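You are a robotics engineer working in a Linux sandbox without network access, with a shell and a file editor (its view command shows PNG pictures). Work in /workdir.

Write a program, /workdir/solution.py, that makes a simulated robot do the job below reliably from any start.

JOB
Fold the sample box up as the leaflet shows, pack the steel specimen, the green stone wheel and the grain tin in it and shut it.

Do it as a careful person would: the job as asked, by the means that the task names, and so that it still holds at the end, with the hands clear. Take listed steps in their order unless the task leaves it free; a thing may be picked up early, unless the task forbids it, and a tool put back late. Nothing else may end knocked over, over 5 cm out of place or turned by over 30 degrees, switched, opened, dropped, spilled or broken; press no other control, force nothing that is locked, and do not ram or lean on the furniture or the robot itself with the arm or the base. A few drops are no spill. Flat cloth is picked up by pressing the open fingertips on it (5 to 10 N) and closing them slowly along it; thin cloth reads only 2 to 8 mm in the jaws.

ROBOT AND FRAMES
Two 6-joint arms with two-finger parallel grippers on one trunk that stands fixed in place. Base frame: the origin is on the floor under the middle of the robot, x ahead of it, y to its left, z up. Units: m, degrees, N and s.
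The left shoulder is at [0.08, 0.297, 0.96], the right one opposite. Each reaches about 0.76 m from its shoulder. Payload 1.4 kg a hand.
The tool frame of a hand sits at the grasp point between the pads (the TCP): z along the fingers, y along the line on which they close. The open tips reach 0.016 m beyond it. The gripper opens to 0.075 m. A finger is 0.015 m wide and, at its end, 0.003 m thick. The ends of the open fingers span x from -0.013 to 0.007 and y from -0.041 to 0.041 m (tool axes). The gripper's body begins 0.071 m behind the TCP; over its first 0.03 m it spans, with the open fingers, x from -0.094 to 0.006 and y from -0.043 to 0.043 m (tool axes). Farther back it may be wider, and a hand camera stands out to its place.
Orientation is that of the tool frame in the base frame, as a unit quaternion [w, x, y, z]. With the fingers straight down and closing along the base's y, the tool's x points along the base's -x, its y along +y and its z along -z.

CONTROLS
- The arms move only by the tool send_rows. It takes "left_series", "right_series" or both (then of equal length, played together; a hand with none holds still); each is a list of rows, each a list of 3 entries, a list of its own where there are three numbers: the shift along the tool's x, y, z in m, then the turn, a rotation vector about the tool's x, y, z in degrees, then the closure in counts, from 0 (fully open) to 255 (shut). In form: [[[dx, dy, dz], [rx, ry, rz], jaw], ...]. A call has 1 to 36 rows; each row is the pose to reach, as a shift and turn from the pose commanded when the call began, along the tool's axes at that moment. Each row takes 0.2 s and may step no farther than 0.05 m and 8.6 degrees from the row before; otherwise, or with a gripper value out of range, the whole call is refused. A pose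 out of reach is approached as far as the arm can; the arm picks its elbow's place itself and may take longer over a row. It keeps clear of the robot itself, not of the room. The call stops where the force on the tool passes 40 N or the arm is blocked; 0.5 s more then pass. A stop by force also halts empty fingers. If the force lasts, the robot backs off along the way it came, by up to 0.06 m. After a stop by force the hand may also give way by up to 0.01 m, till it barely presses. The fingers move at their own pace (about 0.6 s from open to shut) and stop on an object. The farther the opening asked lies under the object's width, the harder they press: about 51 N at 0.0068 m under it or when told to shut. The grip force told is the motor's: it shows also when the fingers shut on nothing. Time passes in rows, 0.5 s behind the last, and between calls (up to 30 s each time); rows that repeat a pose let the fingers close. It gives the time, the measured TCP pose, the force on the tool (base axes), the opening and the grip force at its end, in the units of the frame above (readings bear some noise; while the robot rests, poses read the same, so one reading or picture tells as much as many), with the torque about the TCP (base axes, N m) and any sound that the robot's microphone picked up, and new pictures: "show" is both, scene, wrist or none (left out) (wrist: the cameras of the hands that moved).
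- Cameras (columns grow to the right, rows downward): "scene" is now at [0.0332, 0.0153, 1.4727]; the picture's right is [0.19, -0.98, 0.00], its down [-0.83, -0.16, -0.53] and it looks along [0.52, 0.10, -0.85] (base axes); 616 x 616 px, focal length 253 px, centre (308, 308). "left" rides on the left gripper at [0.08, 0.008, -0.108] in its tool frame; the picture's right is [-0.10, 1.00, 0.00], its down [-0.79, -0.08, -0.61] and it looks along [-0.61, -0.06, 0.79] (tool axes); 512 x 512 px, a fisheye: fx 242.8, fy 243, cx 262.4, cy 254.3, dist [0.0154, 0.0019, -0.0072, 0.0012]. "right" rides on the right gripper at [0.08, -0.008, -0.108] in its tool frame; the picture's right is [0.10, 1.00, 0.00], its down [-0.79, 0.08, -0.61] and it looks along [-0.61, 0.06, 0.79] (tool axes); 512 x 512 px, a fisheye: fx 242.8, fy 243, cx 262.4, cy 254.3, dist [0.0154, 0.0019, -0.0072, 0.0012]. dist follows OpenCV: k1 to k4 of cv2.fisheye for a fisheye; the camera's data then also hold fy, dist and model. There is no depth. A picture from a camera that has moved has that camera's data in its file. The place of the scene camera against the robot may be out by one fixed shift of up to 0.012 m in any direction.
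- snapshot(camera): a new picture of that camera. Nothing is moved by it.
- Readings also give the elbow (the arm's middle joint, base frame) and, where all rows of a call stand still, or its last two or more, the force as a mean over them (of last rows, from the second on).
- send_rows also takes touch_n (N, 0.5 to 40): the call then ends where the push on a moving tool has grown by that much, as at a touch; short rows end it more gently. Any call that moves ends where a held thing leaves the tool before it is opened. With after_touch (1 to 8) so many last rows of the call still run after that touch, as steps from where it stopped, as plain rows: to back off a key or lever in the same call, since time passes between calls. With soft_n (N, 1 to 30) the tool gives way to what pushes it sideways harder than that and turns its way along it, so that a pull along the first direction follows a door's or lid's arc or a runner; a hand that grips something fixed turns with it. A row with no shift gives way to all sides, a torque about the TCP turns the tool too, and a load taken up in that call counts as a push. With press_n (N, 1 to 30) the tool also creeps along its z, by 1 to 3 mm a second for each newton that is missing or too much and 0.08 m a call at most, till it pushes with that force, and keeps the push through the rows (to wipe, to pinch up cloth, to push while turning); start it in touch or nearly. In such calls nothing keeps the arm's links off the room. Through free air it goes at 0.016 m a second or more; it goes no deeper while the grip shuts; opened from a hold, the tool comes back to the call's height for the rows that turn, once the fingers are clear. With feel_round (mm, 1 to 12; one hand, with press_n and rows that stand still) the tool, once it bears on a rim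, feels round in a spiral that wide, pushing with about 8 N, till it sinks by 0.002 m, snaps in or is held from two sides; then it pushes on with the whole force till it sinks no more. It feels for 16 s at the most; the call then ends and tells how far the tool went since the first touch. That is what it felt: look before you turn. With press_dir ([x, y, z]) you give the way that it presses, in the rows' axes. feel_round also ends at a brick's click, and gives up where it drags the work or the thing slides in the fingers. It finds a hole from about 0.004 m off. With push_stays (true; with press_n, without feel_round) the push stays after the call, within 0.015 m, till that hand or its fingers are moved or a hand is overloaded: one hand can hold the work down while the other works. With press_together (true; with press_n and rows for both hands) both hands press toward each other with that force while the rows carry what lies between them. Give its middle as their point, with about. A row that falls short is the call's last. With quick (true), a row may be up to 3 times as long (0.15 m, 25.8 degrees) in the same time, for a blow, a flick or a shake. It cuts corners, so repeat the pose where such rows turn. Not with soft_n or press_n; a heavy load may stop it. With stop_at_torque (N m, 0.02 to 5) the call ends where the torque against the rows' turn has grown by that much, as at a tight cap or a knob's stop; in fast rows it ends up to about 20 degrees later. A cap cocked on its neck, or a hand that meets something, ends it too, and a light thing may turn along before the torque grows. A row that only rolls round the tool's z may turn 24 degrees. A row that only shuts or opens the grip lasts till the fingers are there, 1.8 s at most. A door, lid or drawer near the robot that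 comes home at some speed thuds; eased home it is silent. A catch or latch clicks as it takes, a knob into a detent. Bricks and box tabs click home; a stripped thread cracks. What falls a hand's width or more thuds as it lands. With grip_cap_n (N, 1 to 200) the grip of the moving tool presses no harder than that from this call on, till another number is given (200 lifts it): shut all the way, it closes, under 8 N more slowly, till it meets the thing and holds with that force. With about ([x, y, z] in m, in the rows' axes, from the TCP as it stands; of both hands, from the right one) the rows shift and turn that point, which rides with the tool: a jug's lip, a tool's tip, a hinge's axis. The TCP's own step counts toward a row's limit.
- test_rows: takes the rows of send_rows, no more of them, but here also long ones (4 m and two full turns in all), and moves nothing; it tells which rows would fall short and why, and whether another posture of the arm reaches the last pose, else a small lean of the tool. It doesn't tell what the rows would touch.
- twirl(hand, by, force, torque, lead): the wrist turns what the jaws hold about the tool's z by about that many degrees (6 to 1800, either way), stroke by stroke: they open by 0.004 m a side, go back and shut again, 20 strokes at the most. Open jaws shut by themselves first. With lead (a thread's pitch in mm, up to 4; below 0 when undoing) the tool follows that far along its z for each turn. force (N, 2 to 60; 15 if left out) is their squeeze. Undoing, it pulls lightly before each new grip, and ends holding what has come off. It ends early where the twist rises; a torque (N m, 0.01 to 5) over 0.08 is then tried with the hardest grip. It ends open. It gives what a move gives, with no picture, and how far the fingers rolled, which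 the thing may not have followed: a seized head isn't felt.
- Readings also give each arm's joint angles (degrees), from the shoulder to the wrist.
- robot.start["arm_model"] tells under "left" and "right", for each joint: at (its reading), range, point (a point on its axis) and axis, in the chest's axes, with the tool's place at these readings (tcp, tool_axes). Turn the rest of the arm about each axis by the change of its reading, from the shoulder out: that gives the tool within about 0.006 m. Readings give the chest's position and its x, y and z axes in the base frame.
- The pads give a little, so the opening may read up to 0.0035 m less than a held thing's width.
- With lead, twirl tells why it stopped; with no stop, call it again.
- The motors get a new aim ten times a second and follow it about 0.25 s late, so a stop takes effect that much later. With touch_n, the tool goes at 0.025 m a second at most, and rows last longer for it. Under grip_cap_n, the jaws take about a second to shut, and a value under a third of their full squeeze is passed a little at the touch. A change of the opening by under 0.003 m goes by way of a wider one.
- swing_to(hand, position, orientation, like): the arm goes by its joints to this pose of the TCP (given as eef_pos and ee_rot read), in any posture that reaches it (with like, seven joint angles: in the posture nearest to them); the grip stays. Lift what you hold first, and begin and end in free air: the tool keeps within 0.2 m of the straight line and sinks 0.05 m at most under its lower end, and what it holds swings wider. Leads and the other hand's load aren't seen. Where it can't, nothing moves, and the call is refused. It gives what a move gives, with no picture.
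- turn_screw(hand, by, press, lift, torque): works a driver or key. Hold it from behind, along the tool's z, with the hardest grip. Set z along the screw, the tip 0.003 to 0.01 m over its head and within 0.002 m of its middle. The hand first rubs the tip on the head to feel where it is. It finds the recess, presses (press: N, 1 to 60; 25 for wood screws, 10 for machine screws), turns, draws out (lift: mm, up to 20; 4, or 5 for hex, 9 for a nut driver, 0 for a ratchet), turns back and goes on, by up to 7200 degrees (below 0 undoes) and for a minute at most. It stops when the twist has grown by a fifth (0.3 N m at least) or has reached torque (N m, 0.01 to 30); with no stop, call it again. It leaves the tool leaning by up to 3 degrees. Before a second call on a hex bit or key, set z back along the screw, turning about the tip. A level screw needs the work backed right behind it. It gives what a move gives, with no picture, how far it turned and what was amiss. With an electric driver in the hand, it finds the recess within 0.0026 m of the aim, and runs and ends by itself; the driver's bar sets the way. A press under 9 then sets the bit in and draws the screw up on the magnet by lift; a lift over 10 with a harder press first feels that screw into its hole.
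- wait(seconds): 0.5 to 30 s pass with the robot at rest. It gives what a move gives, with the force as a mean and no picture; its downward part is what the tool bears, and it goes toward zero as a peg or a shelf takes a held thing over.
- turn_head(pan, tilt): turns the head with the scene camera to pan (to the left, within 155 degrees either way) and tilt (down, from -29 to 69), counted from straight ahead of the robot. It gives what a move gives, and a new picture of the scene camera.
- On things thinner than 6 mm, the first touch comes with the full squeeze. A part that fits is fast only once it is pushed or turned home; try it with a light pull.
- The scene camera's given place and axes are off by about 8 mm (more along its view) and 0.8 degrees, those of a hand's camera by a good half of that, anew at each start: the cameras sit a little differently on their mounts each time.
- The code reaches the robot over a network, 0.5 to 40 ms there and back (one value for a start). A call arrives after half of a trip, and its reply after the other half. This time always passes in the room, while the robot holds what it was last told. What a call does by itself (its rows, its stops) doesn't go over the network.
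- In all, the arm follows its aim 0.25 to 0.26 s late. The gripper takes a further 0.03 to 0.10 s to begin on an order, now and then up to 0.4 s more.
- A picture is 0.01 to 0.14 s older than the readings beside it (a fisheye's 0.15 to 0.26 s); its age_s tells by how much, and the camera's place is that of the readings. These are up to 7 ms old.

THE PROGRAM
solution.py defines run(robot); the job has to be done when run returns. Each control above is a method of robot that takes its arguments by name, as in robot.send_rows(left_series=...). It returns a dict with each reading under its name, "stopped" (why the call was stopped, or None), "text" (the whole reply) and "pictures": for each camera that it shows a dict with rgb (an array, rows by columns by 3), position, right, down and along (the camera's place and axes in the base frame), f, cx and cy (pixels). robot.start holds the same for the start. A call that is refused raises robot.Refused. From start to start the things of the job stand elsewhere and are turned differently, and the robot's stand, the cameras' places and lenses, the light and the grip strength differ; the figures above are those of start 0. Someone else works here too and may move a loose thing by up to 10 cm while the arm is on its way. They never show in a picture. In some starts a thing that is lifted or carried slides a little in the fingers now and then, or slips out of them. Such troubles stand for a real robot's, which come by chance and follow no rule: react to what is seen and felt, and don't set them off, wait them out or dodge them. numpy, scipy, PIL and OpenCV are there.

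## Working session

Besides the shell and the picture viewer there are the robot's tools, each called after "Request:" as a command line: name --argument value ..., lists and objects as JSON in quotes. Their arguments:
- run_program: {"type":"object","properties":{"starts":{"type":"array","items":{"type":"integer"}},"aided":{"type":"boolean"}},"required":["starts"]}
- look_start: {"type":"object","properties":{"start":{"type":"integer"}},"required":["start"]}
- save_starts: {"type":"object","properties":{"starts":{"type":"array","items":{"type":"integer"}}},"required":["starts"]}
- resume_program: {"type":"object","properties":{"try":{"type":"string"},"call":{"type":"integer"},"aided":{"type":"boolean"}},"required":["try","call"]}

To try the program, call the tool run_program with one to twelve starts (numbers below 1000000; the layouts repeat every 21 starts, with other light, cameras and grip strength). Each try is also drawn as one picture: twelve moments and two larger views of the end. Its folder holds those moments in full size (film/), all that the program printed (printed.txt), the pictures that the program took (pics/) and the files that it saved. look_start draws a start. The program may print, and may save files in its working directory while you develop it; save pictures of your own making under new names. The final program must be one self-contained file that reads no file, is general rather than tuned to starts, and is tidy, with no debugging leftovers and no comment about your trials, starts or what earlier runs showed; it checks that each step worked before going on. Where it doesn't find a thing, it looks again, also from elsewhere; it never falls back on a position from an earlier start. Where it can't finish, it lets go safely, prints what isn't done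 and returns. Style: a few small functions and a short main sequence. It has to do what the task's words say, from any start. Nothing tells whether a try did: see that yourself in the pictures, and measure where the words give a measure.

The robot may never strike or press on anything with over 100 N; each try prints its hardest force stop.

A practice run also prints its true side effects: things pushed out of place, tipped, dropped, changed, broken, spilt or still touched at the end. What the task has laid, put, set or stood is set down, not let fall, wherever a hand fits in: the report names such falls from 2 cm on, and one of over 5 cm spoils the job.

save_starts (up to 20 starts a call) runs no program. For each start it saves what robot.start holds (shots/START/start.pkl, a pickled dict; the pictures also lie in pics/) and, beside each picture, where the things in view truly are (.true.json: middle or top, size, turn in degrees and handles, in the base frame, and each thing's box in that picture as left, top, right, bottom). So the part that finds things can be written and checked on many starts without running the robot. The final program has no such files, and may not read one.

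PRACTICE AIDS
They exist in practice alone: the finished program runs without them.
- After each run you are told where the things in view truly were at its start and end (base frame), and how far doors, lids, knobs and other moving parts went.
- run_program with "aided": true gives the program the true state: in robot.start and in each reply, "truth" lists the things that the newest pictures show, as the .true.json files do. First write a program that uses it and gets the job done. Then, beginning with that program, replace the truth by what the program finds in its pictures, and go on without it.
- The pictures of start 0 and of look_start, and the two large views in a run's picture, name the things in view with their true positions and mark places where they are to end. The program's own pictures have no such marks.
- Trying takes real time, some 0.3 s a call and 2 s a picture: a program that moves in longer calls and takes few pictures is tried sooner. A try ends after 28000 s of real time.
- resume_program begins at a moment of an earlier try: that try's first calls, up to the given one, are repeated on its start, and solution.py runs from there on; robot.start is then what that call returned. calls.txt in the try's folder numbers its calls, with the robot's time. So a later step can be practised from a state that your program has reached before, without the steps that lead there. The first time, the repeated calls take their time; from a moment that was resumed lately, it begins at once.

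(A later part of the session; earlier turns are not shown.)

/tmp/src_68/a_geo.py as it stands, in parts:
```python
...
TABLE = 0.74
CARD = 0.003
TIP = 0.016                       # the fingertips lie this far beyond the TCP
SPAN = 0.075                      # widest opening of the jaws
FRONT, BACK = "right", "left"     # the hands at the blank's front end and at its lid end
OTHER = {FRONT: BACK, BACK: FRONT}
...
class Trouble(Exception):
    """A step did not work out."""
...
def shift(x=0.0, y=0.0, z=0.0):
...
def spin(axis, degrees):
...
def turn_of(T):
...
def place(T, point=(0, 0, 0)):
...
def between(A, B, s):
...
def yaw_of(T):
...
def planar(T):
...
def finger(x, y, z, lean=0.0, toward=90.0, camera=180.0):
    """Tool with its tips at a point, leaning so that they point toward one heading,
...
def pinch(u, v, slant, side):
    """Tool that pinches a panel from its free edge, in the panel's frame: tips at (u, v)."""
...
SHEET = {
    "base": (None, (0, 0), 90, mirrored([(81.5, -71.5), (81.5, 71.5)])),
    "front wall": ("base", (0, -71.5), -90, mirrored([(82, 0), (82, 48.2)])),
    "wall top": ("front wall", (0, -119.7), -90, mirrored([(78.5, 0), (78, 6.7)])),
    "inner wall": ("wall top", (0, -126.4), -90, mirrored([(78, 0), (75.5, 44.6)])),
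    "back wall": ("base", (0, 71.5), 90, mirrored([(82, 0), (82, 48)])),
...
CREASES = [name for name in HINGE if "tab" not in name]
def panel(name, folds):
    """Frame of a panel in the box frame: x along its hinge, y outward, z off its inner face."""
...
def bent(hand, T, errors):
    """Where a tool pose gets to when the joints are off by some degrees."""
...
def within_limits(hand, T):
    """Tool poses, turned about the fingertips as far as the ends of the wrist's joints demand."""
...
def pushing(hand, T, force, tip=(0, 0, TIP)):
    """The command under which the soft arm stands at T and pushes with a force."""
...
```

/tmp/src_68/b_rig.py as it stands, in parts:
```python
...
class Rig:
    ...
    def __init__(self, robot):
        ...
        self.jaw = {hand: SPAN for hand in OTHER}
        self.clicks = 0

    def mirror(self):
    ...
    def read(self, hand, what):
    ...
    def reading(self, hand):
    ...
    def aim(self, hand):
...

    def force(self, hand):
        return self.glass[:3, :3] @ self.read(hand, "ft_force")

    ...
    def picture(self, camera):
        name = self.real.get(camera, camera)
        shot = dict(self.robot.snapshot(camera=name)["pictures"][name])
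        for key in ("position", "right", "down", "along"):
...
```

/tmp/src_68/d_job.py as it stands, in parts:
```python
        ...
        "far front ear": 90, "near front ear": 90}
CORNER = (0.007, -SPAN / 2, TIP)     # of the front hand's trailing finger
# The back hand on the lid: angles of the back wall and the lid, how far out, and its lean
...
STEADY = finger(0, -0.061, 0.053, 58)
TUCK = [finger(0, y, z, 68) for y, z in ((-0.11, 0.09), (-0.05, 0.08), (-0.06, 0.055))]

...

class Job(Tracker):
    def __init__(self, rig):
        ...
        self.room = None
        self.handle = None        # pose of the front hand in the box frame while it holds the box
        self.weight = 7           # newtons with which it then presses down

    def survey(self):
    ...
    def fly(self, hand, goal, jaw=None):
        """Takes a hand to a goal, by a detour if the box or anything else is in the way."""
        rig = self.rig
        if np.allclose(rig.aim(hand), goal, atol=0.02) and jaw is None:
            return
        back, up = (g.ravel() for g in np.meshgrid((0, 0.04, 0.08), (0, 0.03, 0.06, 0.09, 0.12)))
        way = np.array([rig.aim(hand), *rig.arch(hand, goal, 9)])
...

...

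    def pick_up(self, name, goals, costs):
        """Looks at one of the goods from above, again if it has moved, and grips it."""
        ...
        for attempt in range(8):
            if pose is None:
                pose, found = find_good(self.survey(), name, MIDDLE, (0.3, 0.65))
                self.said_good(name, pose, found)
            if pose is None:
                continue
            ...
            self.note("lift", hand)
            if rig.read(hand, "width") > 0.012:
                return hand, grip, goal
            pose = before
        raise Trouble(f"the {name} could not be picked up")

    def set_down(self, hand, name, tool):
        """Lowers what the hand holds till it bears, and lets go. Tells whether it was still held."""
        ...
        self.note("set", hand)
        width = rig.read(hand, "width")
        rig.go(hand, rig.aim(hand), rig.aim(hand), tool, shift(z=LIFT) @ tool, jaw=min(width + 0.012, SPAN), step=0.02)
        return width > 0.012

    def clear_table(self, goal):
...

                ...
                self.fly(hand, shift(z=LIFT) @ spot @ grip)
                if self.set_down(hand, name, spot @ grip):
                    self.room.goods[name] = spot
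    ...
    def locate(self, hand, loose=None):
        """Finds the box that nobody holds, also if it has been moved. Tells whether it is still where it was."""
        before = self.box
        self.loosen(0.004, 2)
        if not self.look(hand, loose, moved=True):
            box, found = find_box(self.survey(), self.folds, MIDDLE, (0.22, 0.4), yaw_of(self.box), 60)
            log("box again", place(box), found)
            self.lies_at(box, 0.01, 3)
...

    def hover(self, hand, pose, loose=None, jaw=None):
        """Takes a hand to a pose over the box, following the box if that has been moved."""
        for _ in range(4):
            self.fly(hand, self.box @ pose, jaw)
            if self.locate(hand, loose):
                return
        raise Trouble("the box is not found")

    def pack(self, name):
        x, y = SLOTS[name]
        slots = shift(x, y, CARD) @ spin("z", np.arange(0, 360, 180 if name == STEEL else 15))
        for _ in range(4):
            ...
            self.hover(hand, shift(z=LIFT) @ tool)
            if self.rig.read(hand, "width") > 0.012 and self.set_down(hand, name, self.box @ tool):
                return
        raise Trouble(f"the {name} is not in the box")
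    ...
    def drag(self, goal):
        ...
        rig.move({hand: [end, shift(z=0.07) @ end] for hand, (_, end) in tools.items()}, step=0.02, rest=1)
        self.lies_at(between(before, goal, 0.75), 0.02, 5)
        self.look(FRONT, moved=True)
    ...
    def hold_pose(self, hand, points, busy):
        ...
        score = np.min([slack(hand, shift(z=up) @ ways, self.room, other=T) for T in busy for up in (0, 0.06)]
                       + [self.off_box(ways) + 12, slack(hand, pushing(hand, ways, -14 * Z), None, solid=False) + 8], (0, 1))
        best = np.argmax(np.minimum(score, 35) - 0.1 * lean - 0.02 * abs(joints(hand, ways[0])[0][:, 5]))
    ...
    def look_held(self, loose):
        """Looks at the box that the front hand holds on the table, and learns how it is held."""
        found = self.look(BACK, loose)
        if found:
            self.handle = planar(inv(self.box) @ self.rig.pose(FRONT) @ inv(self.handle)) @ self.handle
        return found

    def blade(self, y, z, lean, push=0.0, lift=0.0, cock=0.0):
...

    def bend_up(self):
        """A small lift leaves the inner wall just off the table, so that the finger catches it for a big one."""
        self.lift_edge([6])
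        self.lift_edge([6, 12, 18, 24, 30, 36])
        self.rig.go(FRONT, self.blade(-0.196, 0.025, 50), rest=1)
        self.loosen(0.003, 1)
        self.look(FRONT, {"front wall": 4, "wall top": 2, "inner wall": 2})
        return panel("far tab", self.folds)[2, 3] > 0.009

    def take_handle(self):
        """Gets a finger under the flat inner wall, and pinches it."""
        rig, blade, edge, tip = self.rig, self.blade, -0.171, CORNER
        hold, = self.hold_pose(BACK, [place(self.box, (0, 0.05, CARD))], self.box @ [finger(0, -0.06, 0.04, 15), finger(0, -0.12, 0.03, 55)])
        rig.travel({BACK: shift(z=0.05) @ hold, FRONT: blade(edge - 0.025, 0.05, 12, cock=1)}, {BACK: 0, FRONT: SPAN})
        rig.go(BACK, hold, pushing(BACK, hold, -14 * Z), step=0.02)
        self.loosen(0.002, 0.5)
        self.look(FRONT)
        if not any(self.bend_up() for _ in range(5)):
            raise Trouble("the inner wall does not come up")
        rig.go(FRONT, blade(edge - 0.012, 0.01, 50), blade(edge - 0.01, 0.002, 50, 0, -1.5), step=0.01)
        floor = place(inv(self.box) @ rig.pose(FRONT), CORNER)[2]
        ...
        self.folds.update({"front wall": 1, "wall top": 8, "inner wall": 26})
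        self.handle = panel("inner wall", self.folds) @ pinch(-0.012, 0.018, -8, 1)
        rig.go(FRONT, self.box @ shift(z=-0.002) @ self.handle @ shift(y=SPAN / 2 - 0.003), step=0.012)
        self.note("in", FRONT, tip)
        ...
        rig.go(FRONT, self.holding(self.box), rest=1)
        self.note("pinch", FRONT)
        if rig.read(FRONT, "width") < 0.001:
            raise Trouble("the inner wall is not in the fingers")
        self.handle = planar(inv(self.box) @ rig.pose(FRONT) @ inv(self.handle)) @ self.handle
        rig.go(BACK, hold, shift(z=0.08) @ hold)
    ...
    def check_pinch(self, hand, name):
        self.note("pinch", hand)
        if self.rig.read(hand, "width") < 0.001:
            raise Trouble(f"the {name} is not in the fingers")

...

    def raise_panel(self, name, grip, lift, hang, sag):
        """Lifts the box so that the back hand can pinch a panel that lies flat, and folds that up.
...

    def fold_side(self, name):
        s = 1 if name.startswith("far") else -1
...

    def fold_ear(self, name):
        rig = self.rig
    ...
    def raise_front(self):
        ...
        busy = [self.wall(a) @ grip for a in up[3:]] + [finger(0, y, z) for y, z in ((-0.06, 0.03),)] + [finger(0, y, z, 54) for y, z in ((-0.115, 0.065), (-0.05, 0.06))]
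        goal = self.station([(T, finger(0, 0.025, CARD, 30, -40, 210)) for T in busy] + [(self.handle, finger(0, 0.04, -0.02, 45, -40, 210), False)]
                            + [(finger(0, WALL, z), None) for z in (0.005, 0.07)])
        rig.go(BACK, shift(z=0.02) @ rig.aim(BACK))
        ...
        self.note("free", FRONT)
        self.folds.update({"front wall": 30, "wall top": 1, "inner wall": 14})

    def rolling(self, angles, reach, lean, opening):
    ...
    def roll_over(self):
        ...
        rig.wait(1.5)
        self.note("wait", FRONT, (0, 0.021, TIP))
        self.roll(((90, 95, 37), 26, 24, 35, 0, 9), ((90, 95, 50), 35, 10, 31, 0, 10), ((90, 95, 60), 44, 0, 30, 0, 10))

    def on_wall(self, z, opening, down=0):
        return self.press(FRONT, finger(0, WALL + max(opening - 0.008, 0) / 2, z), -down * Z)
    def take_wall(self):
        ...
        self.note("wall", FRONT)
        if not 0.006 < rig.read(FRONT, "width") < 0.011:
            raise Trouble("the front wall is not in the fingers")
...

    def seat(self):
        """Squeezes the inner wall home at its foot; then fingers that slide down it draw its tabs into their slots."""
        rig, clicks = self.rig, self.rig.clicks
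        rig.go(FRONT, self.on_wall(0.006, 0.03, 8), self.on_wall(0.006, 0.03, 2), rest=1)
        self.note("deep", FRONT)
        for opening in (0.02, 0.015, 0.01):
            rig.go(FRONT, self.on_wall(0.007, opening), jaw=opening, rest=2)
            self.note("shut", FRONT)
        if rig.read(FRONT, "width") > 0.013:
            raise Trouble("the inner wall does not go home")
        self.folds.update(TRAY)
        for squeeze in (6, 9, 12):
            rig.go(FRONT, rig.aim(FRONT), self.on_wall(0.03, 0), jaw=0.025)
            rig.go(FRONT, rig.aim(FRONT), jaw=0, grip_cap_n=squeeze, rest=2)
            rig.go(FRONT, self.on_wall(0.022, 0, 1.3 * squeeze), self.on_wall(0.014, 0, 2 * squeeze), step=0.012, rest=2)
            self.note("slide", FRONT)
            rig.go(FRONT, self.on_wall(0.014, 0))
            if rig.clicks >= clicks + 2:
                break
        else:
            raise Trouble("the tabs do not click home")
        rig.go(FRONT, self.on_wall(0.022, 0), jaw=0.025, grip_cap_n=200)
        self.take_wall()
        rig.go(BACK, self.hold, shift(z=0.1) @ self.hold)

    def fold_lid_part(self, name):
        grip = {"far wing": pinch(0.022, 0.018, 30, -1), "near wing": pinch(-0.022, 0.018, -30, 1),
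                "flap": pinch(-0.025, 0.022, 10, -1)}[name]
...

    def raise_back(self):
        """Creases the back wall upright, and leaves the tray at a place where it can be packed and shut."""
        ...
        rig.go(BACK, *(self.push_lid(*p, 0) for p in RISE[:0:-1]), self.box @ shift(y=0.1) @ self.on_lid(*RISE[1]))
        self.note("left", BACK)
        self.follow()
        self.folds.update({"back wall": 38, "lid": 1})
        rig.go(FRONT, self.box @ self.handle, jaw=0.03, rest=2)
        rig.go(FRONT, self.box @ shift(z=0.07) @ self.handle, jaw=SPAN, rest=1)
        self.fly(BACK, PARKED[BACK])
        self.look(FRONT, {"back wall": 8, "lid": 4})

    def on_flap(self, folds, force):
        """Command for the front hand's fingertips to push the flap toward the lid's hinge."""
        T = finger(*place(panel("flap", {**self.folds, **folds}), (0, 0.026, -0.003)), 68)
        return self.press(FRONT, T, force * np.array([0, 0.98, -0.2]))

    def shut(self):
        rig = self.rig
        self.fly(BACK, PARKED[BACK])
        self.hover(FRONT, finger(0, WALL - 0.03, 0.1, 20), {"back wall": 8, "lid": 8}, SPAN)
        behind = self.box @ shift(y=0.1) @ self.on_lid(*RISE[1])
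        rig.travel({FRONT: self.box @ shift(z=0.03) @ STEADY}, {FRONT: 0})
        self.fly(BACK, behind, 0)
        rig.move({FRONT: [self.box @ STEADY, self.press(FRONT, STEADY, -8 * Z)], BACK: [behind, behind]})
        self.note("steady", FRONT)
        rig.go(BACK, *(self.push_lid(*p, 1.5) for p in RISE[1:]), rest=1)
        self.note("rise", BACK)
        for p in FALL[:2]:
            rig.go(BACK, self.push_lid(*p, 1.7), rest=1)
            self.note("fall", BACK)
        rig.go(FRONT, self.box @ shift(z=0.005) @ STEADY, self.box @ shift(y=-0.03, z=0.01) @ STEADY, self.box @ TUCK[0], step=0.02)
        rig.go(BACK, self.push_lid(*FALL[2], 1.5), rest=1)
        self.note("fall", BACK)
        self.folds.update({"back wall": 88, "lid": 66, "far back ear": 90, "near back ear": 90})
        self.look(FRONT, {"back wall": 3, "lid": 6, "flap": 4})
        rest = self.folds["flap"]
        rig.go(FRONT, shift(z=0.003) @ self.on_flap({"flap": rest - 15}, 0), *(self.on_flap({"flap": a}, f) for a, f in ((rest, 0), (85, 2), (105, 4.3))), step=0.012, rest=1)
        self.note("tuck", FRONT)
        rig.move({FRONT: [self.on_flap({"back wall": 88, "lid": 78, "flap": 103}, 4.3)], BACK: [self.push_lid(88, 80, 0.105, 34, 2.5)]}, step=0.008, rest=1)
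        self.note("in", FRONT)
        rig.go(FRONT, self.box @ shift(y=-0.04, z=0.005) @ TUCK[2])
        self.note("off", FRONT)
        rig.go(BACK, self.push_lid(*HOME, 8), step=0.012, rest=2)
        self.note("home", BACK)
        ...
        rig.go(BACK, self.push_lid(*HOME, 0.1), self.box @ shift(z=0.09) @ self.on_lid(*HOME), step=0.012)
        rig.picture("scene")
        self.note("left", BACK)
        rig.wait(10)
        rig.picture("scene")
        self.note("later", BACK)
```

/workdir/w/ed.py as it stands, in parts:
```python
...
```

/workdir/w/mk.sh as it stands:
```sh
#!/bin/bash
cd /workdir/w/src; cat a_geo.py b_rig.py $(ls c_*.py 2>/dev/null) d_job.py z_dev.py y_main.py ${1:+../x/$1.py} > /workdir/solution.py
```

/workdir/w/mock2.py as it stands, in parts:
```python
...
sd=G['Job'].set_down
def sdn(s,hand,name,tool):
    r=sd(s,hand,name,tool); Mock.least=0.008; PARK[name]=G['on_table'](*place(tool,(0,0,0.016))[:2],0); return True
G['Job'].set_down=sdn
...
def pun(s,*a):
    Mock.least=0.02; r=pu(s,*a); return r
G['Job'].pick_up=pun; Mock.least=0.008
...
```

```bash
cd /workdir/w; cat > p4.py <<'E'
from ed import Ed
b=Ed('b_rig.py')
b('''        self.clicks = 0
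''','''        self.astray = set()       # hands whose command is only known roughly
        self.clicks = 0
''')
b.method('move','''
    def move(self, paths, jaws=None, step=0.03, turn=7.0, rest=0):
        """Takes the hands through their lists of poses, in step with each other. A hand's entry
        in jaws is one opening for the whole way, or one for each pose."""
        rows = {hand: list(zip(bent(hand, np.array(poses), -self.errors[hand]),
                               np.broadcast_to((jaws or {}).get(hand, self.jaw[hand]), len(poses))))
                for hand, poses in paths.items()}
        rows = {hand: found + found[-1:] * rest for hand, found in rows.items()}
        if any(self.jaw[hand] == 0 < found[0][1] for hand, found in rows.items()):
            rows = {hand: [(self.sent[hand], found[0][1])] + found for hand, found in rows.items()}
        idle = {hand: (self.sent[hand], self.jaw[hand]) for hand in OTHER if hand not in rows}
        while any(rows.values()):
            rows = self.subdivide(rows, step, turn)
            rows = self.subdivide({hand: zip(within_limits(hand, np.array([T for T, _ in found])),
                                             [jaw for _, jaw in found]) for hand, found in rows.items()}, 0.049, 8.5)
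            done = self.send({hand: found[:36] for hand, found in rows.items()})
            rows = {hand: found[done:] for hand, found in rows.items()}
            if self.reply["stopped"]:
                rows.update({hand: [row] * max(map(len, rows.values())) for hand, row in idle.items()})
''')
b.method('send','''
    def send(self, rows):
        """Plays rows, and tells how many of them are done. A row that falls short is skipped, and
        card that slides out of the jaws only interrupts."""
        series = {}
        for hand, found in rows.items():
            steps = [(self.glass @ inv(self.sent[hand]) @ T @ self.glass, jaw) for T, jaw in found]
            series[self.real[hand] + "_series"] = [
                [place(D).tolist(), np.degrees(turn_of(D)).tolist(), int(round(255 * (1 - jaw / SPAN)))]
                for D, jaw in steps]
        self.reply = self.robot.send_rows(**series)
        self.clicks += str(self.reply.get("heard")).count("click")
        stop = self.reply["stopped"]
        short = {hand: text for key, text in self.reply.items() for hand in rows
                 if key.startswith(self.real[hand]) and "out of reach" in key}
        row = re.search(r"row (\\d+)", stop or " ".join(short.values()))
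        done = int(row[1]) if row else len(found)
        for hand, found in rows.items():
            self.sent[hand], self.jaw[hand] = found[done - 1]
        if stop or short: log('   FAULT', str(stop)[:70], [v[:110] for v in short.values()], 'of', len(found)); open('stop.txt','a').write(self.reply['text']+'\\n')
        if stop:
            self.sent, self.astray = {hand: self.reading(hand) for hand in OTHER}, set()
            if "left the tool" not in stop:
                raise Trouble(stop)
            return done - 1
        for hand in short:
            force = self.force(hand)
            self.sent[hand] = pushing(hand, self.reading(hand), -force * (norm(force) > 4))
            self.astray.add(hand)
        return done
''')
b('''        name = self.real.get(camera, camera)
''','''        if camera in self.astray:
            self.astray.remove(camera)
            self.sent[camera] = self.reading(camera)
        name = self.real.get(camera, camera)
''')
b('''    def force(self, hand):''','''    def width(self, hand):
        return self.read(hand, "width")

    def force(self, hand):''')

d=Ed('d_job.py')
d('''CORNER = (''','''# How the back hand folds each panel: its pinch, the angle at which the jaws shut, and how far it bends the crease
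PINCHES = {
    "far side": (pinch(0.022, 0.03, 26, -1), 56, 155),
    "near side": (pinch(-0.022, 0.03, -26, 1), 56, 155),
    "near back ear": (pinch(0.006, 0.035, 85, -1), 10, 152),
    "far back ear": (pinch(-0.006, 0.035, -85, -1), 10, 152),
    "near front ear": (pinch(0.002, 0.033, -96, 1), 10, 143),
    "far front ear": (pinch(-0.002, 0.033, 90, 1), 30, 143),
    "far wing": (pinch(0.022, 0.018, 30, -1), 56, 155),
    "near wing": (pinch(-0.022, 0.018, -30, 1), 56, 155),
    "flap": (pinch(-0.025, 0.022, 10, -1), 56, 114),
}
KEPT = 0.565                         # a crease springs back to this share of its bend
CORNER = (''')
d('''        self.weight = 7           # newtons with which it then presses down
''','''        self.weight = 0           # newtons with which it then presses down
        self.latched = False      # whether the double front wall is finished
        self.load = None          # the hand that holds one of the goods, and its pose where it took that
''')
# ---- goods
d('''            if pose is None:
                pose, found = find_good(self.survey(), name, MIDDLE, (0.3, 0.65))
                self.said_good(name, pose, found)
            if pose is None:''','''            if pose is None:
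                pose = self.seek(name, attempt)
            if pose is None:''')
d('''    def pick_up(self, name, goals, costs):''','''    def seek(self, name, attempt):
        """Looks for one of the goods, from another place at each attempt."""
        if attempt % 3 == 2:
            hand = list(OTHER)[attempt % 2]
            self.fly(OTHER[hand], PARKED[OTHER[hand]])
            self.fly(hand, self.box @ finger(0, -0.03, 0.12, 0, 0, 180), SPAN)
            view = self.view(hand)
        else:
            self.rig.turn_head((0, 25, -25)[attempt // 2 % 3], 60)
            view = self.survey()
            self.rig.turn_head(0, 60)
        pose, found = find_good(view, name, MIDDLE, (0.3, 0.65))
        self.said_good(name, pose, found)
        return pose if found > 0.2 else None

    def pick_up(self, name, goals, costs):''')
d('''            if rig.read(hand, "width") > 0.012:
                return hand, grip, goal
''','''            if rig.width(hand) > 0.012:
                self.load = hand, tool
                return hand, grip, goal
''')
d('def set_down(self, hand, name, tool):','def set_down(self, hand, tool):')
d('''        width = rig.read(hand, "width")
''','''        width, self.load = rig.width(hand), None
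''')
d('self.set_down(hand, name, spot @ grip)','self.set_down(hand, spot @ grip)')
d('''            if self.rig.read(hand, "width") > 0.012 and self.set_down(hand, name, self.box @ tool):
''','''            if self.rig.width(hand) > 0.012 and self.set_down(hand, self.box @ tool):
''')
d.method('locate','''
    def find_again(self):
        """Looks for the box on the whole table."""
        box, found = find_box(self.survey(), self.folds, MIDDLE, (0.22, 0.4), yaw_of(self.box), 60)
        log("box again", place(box), found)
        self.lies_at(box, 0.01, 3)

    def in_place(self, hand, loose=None):
        """Looks at the box, which may have been moved. Tells whether it is about where it was."""
        before = self.box
        self.loosen(0.003, 1.5)
        return self.look(hand, loose, moved=True) and norm(place(self.box) - place(before)) < 0.017
''')
d.method('hover','''
    def hover(self, hand, pose, loose=None, jaw=None):
        """Takes a hand to a pose over the box, following the box if that has been moved."""
        for attempt in range(5):
            self.fly(hand, self.box @ pose, jaw)
            if self.in_place(hand, loose):
                return
            if attempt % 2:
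                self.find_again()
        raise Trouble("the box is not found")
''')
d('''        before = self.box
        self.loosen(0.003, 1)
        if self.look(FRONT, moved=True) and norm(place(self.box) - place(before)) > 0.015:
            return
        paths = {}''','''        if not self.in_place(FRONT):
            return
        paths = {}''')
d('between(before, goal, 0.75)','between(self.box, goal, 0.75)')
d.method('follow','''
    def holds(self):
        return self.handle is not None and self.rig.width(FRONT) > 0.001

    def follow(self):
        if not self.holds():
            raise Trouble("the box has slipped out of the fingers")
        self.lies_at(self.rig.pose(FRONT) @ inv(self.handle))

    def keep_hold(self):
        """Takes hold of the box unless the front hand has it: by the inner wall, or by the finished front wall."""
        if self.holds():
            return
        if self.latched:
            self.fly(BACK, PARKED[BACK])
            self.hover(FRONT, finger(0, WALL, 0.09), jaw=SPAN)
            self.rig.go(FRONT, self.box @ finger(0, WALL, 0.065), jaw=0.03, rest=1)
            self.take_wall()
        else:
            self.set_out()
            self.take_handle()
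''')
d('''        found = self.look(BACK, loose)
        if found:
            self.handle = planar(inv(self.box) @ self.rig.pose(FRONT) @ inv(self.handle)) @ self.handle
        return found
''','''        if not self.look(BACK, loose, moved=True):
            raise Trouble("the box does not look as it should")
        self.handle = planar(inv(self.box) @ self.rig.pose(FRONT) @ inv(self.handle)) @ self.handle
''')
d.method('bend_up','''
    def bend_up(self):
        """Creases the front end a little, unless its edge is off the table. A small lift leaves the
        edge just high enough for the finger to catch it for a big one."""
        for _ in range(5):
            if panel("far tab", self.folds)[2, 3] > 0.009:
                return
            self.lift_edge([6])
            self.lift_edge([6, 12, 18, 24, 30, 36])
            self.rig.go(FRONT, self.blade(-0.196, 0.025, 50), rest=1)
            self.loosen(0.003, 1)
            self.look(FRONT, {"front wall": 4, "wall top": 2, "inner wall": 2})
        raise Trouble("the inner wall does not come up")
''')
d('''        self.loosen(0.002, 0.5)
        self.look(FRONT)
        if not any(self.bend_up() for _ in range(5)):
            raise Trouble("the inner wall does not come up")
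''','''        if not self.in_place(FRONT, {name: 5 for name in ("front wall", "inner wall") if self.folds[name]}):
            raise Trouble("the blank has been moved")
        self.bend_up()
''')
d('''        self.handle = panel("inner wall", self.folds) @ pinch(-0.012, 0.018, -8, 1)
''','''        self.handle, self.weight = panel("inner wall", self.folds) @ pinch(-0.012, 0.018, -8, 1), 7
''')
d('''        self.note("pinch", FRONT)
        if rig.read(FRONT, "width") < 0.001:
            raise Trouble("the inner wall is not in the fingers")
''','''        self.check_pinch(FRONT, "inner wall")
''')
d('''        if self.rig.read(hand, "width") < 0.001:
            raise Trouble(f"the {name} is''','''        if self.rig.width(hand) < 0.001:
            raise Trouble(f"the {name} is''')
d.method('crease','''
    def crease(self, name):
        """Turns a pinched panel far over, holds it there so that it stays up, and lets it go."""
        rig, (grip, _, utmost) = self.rig, PINCHES[name]

        def way(start, end, count):
            return [self.box @ self.at(name, grip, angle) for angle in np.linspace(start, end, count + 1)[1:]]

        forces = [1.5] * 5 + [9 if "side" in name else 1.5]
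        rig.go(BACK, *(pushing(BACK, T, -force * Z) for T, force in zip(way(self.folds[name], utmost, 6), forces)), turn=8)
        self.note("stop", BACK)
        rig.wait(5)
        doubt = 9 if rig.width(BACK) > 0.001 else 25
        rig.go(BACK, *way(utmost, KEPT * utmost, 4), turn=8)
        rig.go(BACK, rig.aim(BACK), rig.aim(BACK), rig.aim(BACK) @ shift(z=-0.05), jaw=0.025)
        self.note("free", BACK)
        ears = [ear for ear in CREASES if SHEET[ear][0] == name and "ear" in ear]
        self.folds.update({name: KEPT * utmost, **dict.fromkeys(ears, -14)})
        self.follow()
        self.look_held({name: doubt, **dict.fromkeys(ears, 9)})
        if self.folds[name] < KEPT * utmost - 12:
            raise Trouble(f"the {name} does not stay up")
''')
d.method('raise_panel','''
    def pinch_flat(self, name):
        """Lifts the box so that the back hand can pinch a panel that lies flat, and puts it down with the panel
        raised. While the front hand is lifted by one transform, the box hangs at another, its creases sagging."""
        rig, (grip, first, _) = self.rig, PINCHES[name]
        lift, hang, sag = TIPPED if self.latched else HUNG
        end_poses = [(self.handle, self.at(name, grip, a), a <= 140) for a in (90, 120, 140, 152)]
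        end_poses += [(None, self.at(name, grip, 85) @ shift(z=-0.05))]
        flat, self.folds = self.folds, {**self.folds, **sag}
        try:
            scoop = hang @ self.scoop(name, grip, first, 0.013)
            far_off = scoop @ shift(z=-0.05)
            begin = self.station([(lift @ self.handle, T) for T in (far_off, scoop, hang @ self.at(name, grip, first))])
            end = self.station(end_poses, begin)
            rig.travel({BACK: shift(z=0.06) @ begin @ far_off}, {BACK: 0.07})
            self.carry(begin, begin @ far_off, begin @ lift @ self.handle)
            self.box = begin @ hang
            self.loosen(0.005, 2, 0.006, 2)
            self.look(BACK, dict.fromkeys(sag, 3))
            scoop = self.box @ self.scoop(name, grip, first, 0.013)
            rig.go(BACK, scoop @ shift(z=-0.04), scoop, step=0.02)
            self.note("gape", BACK)
            rig.go(BACK, self.box @ self.at(name, grip, first), jaw=0, step=0.007, rest=1)
            self.check_pinch(BACK, name)
        finally:
            self.folds = flat
        hung, goal = self.box, end @ planar(inv(begin @ hang) @ self.box)
        shares = (0.33, 0.67, 1)
        rig.move({FRONT: [*(between(begin @ lift, end, s) @ self.handle for s in shares[:-1]), self.holding(end)],
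                  BACK: [between(hung, goal, s) @ self.at(name, grip, first + (75 - first) * s) for s in shares]})
        self.lies_at(goal)
        self.note("down", BACK)
        self.folds[name] = 75
''')
d.method('fold_side','')
d('''class Job(Tracker):''','''HUNG = (shift(y=0.29) @ spin("x", -10) @ shift(y=-0.29), shift(z=0.04) @ spin("x", -13),
        {"back wall": 4, "lid": 4, "front wall": 10, "wall top": 5, "inner wall": 17})
TIPPED = (tipped(14), tipped(14), {"back wall": -5.5, "lid": -3})


class Job(Tracker):''')
d.method('fold_ear','''
    def pinch_standing(self, name):
        """Pinches a panel that stands off the table, and starts it on its way."""
        rig, (grip, first, utmost) = self.rig, PINCHES[name]
        first = max(first, self.folds[name])
        above = self.scoop(name, grip, first) @ shift(z=-0.04)
        goal = self.station([(self.handle, self.at(name, grip, a), a <= 140 or "ear" in name) for a in (first, 50, 100, utmost)]
                            + [(self.handle, T) for T in (above, self.at(name, grip, 85) @ shift(z=-0.04))])
        rig.go(BACK, shift(z=0.02) @ rig.aim(BACK))
        self.carry(goal, shift(z=0.015) @ goal @ above)
        rig.go(BACK, goal @ above, jaw=0.045)
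        self.look_held({name: 6, SHEET[name][0]: 3})
        rig.go(BACK, self.box @ self.scoop(name, grip, first), step=0.02)
        self.note("gape", BACK)
        rig.go(BACK, self.box @ self.at(name, grip, first), jaw=0, step=0.008, rest=2)
        self.check_pinch(BACK, name)
        self.folds[name] = max(first, 40)
        rig.go(BACK, *(shift(z=0.008) @ self.box @ self.at(name, grip, a) for a in (first, self.folds[name])), turn=5)

    def fold(self, name):
        self.keep_hold()
        if "front ear" in name and self.weight < 14:
            self.flatten_front()
        if "ear" in name or self.folds[name] > 35:
            self.pinch_standing(name)
        else:
            self.pinch_flat(name)
        self.crease(name)
''')
d('''        rig = self.rig
        grip = inv(self.wall((0, 2, 23))) @ self.handle
''','''        rig = self.rig
        self.keep_hold()
        grip = inv(self.wall((0, 2, self.folds["inner wall"] if self.weight < 14 else 23))) @ self.handle
''')
d('''        goal = self.station([(T, finger(0, 0.025, CARD, 30, -40, 210)) for T in busy] + [(self.handle, finger(0, 0.04, -0.02, 45, -40, 210), False)]
''','''        hold = finger(0, 0.025, CARD, 30, -40, 210)
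        goal = self.station([(T, hold) for T in busy] + [(self.handle, inv(self.box) @ self.press(BACK, hold, -14 * Z), False)]
''')
d('None, solid=False) + 8], (0, 1))','None, solid=False) + 3], (0, 1))')
d('''        self.folds.update({"front wall": 30, "wall top": 1, "inner wall": 14})
''','''        self.handle = None
        self.folds.update({"front wall": 30, "wall top": 1, "inner wall": 14})
''')
d('''        self.note("wait", FRONT, (0, 0.021, TIP))
''','''        self.note("wait", FRONT, (0, 0.021, TIP))
        if place(rig.pose(FRONT), (0, 0.021, TIP))[2] > TABLE + 0.053:
            raise Trouble("the top of the front wall does not fold")
''')
d.method('seat','''
    def seat(self):
        """Squeezes the inner wall home at its foot; then fingers that slide down it draw its tabs into their slots."""
        rig, clicks = self.rig, self.rig.clicks
        rig.go(FRONT, self.on_wall(0.006, 0.03, 8), self.on_wall(0.006, 0.03, 2), rest=1)
        self.note("deep", FRONT)
        for opening in (0.02, 0.015):
            rig.go(FRONT, self.on_wall(0.007, opening), jaw=opening, rest=2)
            self.note("shut", FRONT)
        for opening in (0.0105, 0.0095, 0.0085, 0.0095):
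            rig.go(FRONT, rig.aim(FRONT), self.on_wall(0.022, 0.015), jaw=0.015, step=0.01)
            self.note("up", FRONT)
            rig.go(FRONT, self.on_wall(0.022, opening), jaw=opening, rest=2)
            self.note("snug", FRONT)
            rig.go(FRONT, self.on_wall(0.016, opening, 6), self.on_wall(0.01, opening, 14), step=0.012, rest=2)
            self.note("slide", FRONT)
            rig.go(FRONT, self.on_wall(0.01, opening))
            if rig.clicks >= clicks + 2:
                break
        else:
            raise Trouble("the tabs do not click home")
        self.folds.update(TRAY)
        self.latched = True
        rig.go(FRONT, rig.aim(FRONT), self.on_wall(0.022, 0), jaw=0.025)
        self.take_wall()
        rig.go(BACK, self.hold, shift(z=0.1) @ self.hold)
''')
d('''0.006 < rig.read(FRONT, "width") < 0.011''','''0.006 < rig.width(FRONT) < 0.011''')
d.method('fold_lid_part','')
d.method('raise_back','''
    def shutting_poses(self):
        return ([(STEADY, self.on_lid(*p)) for p in RISE[1:] + FALL[:2]] + [(T, self.on_lid(*FALL[-1])) for T in TUCK]
                + [(None, self.on_lid(*HOME))])

    def leave_wall(self):
        self.rig.go(FRONT, self.box @ self.handle, jaw=0.03, rest=2)
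        self.rig.go(FRONT, self.box @ shift(z=0.07) @ self.handle, jaw=SPAN, rest=1)
        self.handle = None

    def raise_back(self):
        """Creases the back wall upright, and leaves the tray at a place where it can be packed and shut."""
        rig, under = self.rig, finger(0, 0.2, 0.02, 68, 270)
        self.keep_hold()
        inside = [finger(x, y, z, 12, 0) for x, y in SLOTS.values() for z in (0.005, 0.005 + LIFT)]
        goal = self.station([(tipped(16) @ self.handle, shift(y=y) @ under) for y in (0, 0.07)]
                            + [(self.handle, self.on_lid(*p)) for p in RISE] + self.shutting_poses()
                            + [(T, None) for T in inside] + [(None, T) for T in inside])
        self.carry(goal, goal @ shift(0, 0.08, 0.07) @ under, goal @ tipped(16) @ self.handle)
        rig.go(BACK, self.box @ shift(y=0.08) @ under, self.box @ under, jaw=0)
        self.note("under", BACK)
        rig.move({FRONT: [self.holding(self.box)], BACK: [self.push_lid(*RISE[0], 1.5)]}, step=0.012, turn=4)
        self.note("down", BACK)
        rig.go(BACK, *(self.push_lid(*p, 1.5) for p in RISE[1:]), rest=1)
        self.note("rise", BACK)
        rig.wait(3)
        rig.go(BACK, *(self.push_lid(*p, 0) for p in RISE[:0:-1]), self.box @ shift(y=0.1) @ self.on_lid(*RISE[1]))
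        self.note("left", BACK)
        self.follow()
        self.folds.update({"back wall": 36, "lid": 1})
        self.leave_wall()
        self.fly(BACK, PARKED[BACK])
        self.look(FRONT, {"back wall": 10, "lid": 4})
        if self.folds["back wall"] < 24:
            raise Trouble("the back wall does not stay up")
''')
d('''        self.hover(FRONT, finger(0, WALL - 0.03, 0.1, 20), {"back wall": 8, "lid": 8}, SPAN)
''','''        self.hover(FRONT, OVERLOOK, {"back wall": 8, "lid": 8}, SPAN)
        goal = self.station(self.shutting_poses(), effort=16)
        if not np.allclose(goal, self.box, atol=0.012):
            self.keep_hold()
            self.carry(goal)
            self.leave_wall()
            self.hover(FRONT, OVERLOOK)
''')
d('''TUCK = [''','''OVERLOOK = finger(0, WALL - 0.03, 0.1, 20)
TUCK = [''')
d('''        rig.picture("scene")
        self.note("left", BACK)
        rig.wait(10)
        rig.picture("scene")
        self.note("later", BACK)
''','''        self.note("left", BACK)
        self.check_shut()

    def check_shut(self):
        """Looks whether the lid has stayed down."""
        self.fly(BACK, PARKED[BACK])
        self.rig.go(FRONT, self.box @ shift(y=-0.02) @ OVERLOOK, jaw=SPAN)
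        self.rig.wait(4)
        self.folds.update({"back wall": 88, "lid": 92, "flap": 86, "far wing": 89, "near wing": 89})
        self.loosen(0.004, 2)
        if self.look(FRONT, {"back wall": 3, "lid": 6}, moved=True) and self.folds["back wall"] + self.folds["lid"] > 172:
            return
        self.folds.update({"back wall": 52, "lid": 50, "flap": 62})
        raise Trouble("the lid does not stay down")

    # ------------------------------------------------------------ when a step goes wrong

    def release(self, hand):
        """Takes the strain off a hand that is low down, opens it a little and draws it back and up."""
        rig, here = self.rig, self.rig.pose(hand)
        if here[2, 3] < TABLE + 0.13:
            back = here @ shift(z=-0.05)
            rig.go(hand, here, jaw=min(rig.width(hand) + 0.025, SPAN) if rig.width(hand) > 0.001 else None, rest=1)
            rig.go(hand, back, shift(z=max(TABLE + 0.13 - back[2, 3], 0)) @ back)

    def put_down(self):
        """Puts down what the hands have lifted, and takes the back hand off the box."""
        if self.load and self.rig.width(self.load[0]) > 0.012:
            hand, tool = self.load
            self.fly(hand, shift(z=LIFT) @ tool)
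            self.set_down(hand, tool)
        self.release(BACK)
        if self.holds():
            self.follow()
            self.rig.go(FRONT, self.holding(self.box))

    def let_go(self):
        self.put_down()
        self.release(FRONT)
        self.handle = None
        for hand in OTHER if self.room else ():
            self.fly(hand, PARKED[hand])

    def persist(self, step, *args):
        """Does a step, and tries it again from a fresh look if it goes wrong."""
        for attempt in range(3):
            try:
                return step(*args)
            except Trouble as trouble:
                log("RETRY", trouble)
                self.put_down()
                if self.room and (attempt or not self.holds()):
                    self.let_go()
                    self.find_again()
        step(*args)
''')
E
python3 p4.py; cat > src/y_main.py <<'E'
def size_up(job):
    job.persist(job.size_up)
    if 'sample box' in TRUTH:
        log('box off', truth_text(job)); job.bias = job.box @ inv(true_box(job.rig))
    log('errors', job.errors.round(1).tolist(), [len(m) for m in job.mounts.values()])
STAGES = [('size', size_up), ('handle', lambda j: j.persist(j.keep_hold))]
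STAGES += [(n, lambda j, n=n: j.persist(j.fold, n)) for n in list(PINCHES)[:6]]
STAGES += [('end', lambda j: j.persist(j.raise_front)), ('roll', lambda j: j.roll_over())]
STAGES += [('seat', lambda j: j.seat())]
STAGES += [(n, lambda j, n=n: j.persist(j.fold, n)) for n in list(PINCHES)[6:]]
STAGES += [('back', lambda j: j.persist(j.raise_back))] + [(n, lambda j, n=n: j.persist(j.pack, n)) for n in SIZES]
STAGES += [('shut', lambda j: j.persist(j.shut))]
STAGES += [('end2', lambda j: (j.let_go(), j.rig.picture('scene'), j.note('end', FRONT)))]
def run(robot): staged(robot, STAGES)
E
sed -i 's/def sdn(s,hand,name,tool):/def sdn(s,hand,tool):/; s/r=sd(s,hand,name,tool); Mock.least=0.008; PARK\[name\]/r=sd(s,hand,tool); Mock.least=0.008; PARK[NAME[0]]/; s/Mock.least=0.02; r=pu/NAME[:]=a[:1]; Mock.least=0.02; r=pu/; s/^JOB=\[\];/NAME=[];JOB=[];/' mock2.py; ./mk.sh; python3 mock2.py 8 | grep -v "SOUND\|^fly\|^good\|^clear" | tail -70
```

```text
==== size (call 0)
blank [0.33 0.13 0.74] 16.94209280870172 0.6938435869934402
room 0.18499999999999997 -0.485 0.75 [0.63 0.16 0.74] 2.817883439910681 0.71636295
scene error [ 0. -0.  0.]
room 0.18499999999999997 -0.485 0.75 [0.63 0.16 0.74] 2.8363456993564955 0.7167183
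box off  box(3 -1) y1 z0 t0
errors [[0.0, 0.0, 0.0, 0.0, 0.0, 0.0], [0.0, 0.0, 0.0, 0.0, 0.0, 0.0]] [0, 0]
==== handle (call 27)
station [0.34 0.14] 14.0 slack 25.0
transfer steel specimen right lean 0 0 slack 20.0 21.0 to [ 0.51 -0.33  0.74]
transfer green stone wheel right lean 0 0 slack 22.0 19.0 to [ 0.42 -0.39  0.74]
station [0.33 0.13] 17.0 slack 21.0
hold 10 240 210 slack 37.0
==== far side (call 66)
station [0.32 0.11] 28.0 slack 25.0
station [0.38 0.11] 28.0 slack 24.0
==== near side (call 77)
station [0.41 0.08] 28.0 slack 4.0
  MOCK call 79 right slack 5.0 row 7 of 10 [ 13.  84. -61.  73.  55. -14.] [ 0.49 -0.07  0.77]
==== near back ear (call 89)
station [0.41 0.08] -0.0 slack 26.0
  MOCK call 91 right slack 0.0 row 3 of 20 [ 11.  91. -74.  84.  55. -19.] [ 0.49 -0.08  0.77]
==== far back ear (call 101)
station [0.4  0.06] -1.0 slack 26.0
==== near front ear (call 113)
station [0.39 0.05] -3.0 slack 19.0
==== far front ear (call 126)
station [0.34 0.08] -0.0 slack 19.0
==== end (call 138)
station [0.35 0.05] -7.0 slack 22.0
hold 30 300 180 slack 15.0
==== roll (call 150)
==== seat (call 165)
==== far wing (call 176)
station [0.35 0.02] 28.0 slack 24.0
station [ 0.46 -0.1 ] 28.0 slack 22.0
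==== near wing (call 187)
station [ 0.49 -0.16] 21.0 slack 5.0
==== flap (call 199)
station [ 0.47 -0.16] 21.0 slack 23.0
station [ 0.44 -0.07] -21.0 slack 22.0
==== back (call 210)
station [ 0.4  -0.04] -0.0 slack 20.0
==== steel specimen (call 220)
transfer steel specimen right lean 12 0 slack 21.0 17.0 to [ 0.39 -0.01  0.74]
==== green stone wheel (call 230)
transfer green stone wheel right lean 0 0 slack 22.0 21.0 to [ 0.36 -0.06  0.74]
==== grain tin (call 240)
transfer grain tin left lean 12 0 slack 22.0 16.0 to [ 0.42 -0.06  0.74]
  MOCK call 247 left slack 2.0 row 19 of 23 [-44.  65. -66.  82.   8. -44.] [ 0.42 -0.06  0.89]
==== shut (call 251)
station [ 0.39 -0.05] 0.0 slack 20.0
==== end2 (call 273)
mock time 475 calls 277
```

```bash
cd /workdir/w; python3 - <<'E'
from ed import Ed
d=Ed('d_job.py')
d('and "ear" in ear]','and ear in EARS]')
d('a <= 140 or "ear" in name','a <= 140 or name in EARS')
d('if "ear" in name or','if name in EARS or')
d('''KEPT = 0.565''','''EARS = [name for name in PINCHES if name.endswith(" ear")]
KEPT = 0.565''')
d('ears = [ear for ear in CREASES if SHEET[ear][0] == name and ear in EARS]','ears = [ear for ear in EARS if SHEET[ear][0] == name]')
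d('rig, clicks = self.rig, self.rig.clicks','rig = self.rig')
d('rig.clicks >= clicks + 2','rig.clicks >= 2')
E
./mk.sh; python3 mock2.py 8 | grep -v "SOUND\|^fly\|^good\|^clear" | grep -c . ; grep "MOCK\|TROUB\|RETRY\|Error" /tmp/out.txt; grep -A2 "== near" /tmp/out.txt | grep "station\|==" 
```

```text
56
  MOCK call 127 right slack 5.0 row 9 of 10 [ 12.  53.  59. -56.  44.  46.] [ 0.3  -0.11  0.71]
  MOCK call 139 right slack -4.0 row 1 of 7 [  8.  48.  66. -69.  53.  48.] [ 0.29 -0.11  0.77]
  MOCK call 245 left slack 2.0 row 19 of 23 [-44.  65. -66.  82.   8. -44.] [ 0.42 -0.06  0.89]
==== near side (call 77)
station [0.43 0.05] 21.0 slack 28.0
station [0.38 0.05] 28.0 slack 24.0
==== near back ear (call 88)
station [0.38 0.02] -7.0 slack 22.0
==== near front ear (call 112)
station [ 0.37 -0.01] -10.0 slack 19.0
==== near wing (call 186)
station [ 0.46 -0.1 ] 21.0 slack 27.0
station [ 0.44 -0.1 ] 21.0 slack 24.0
```

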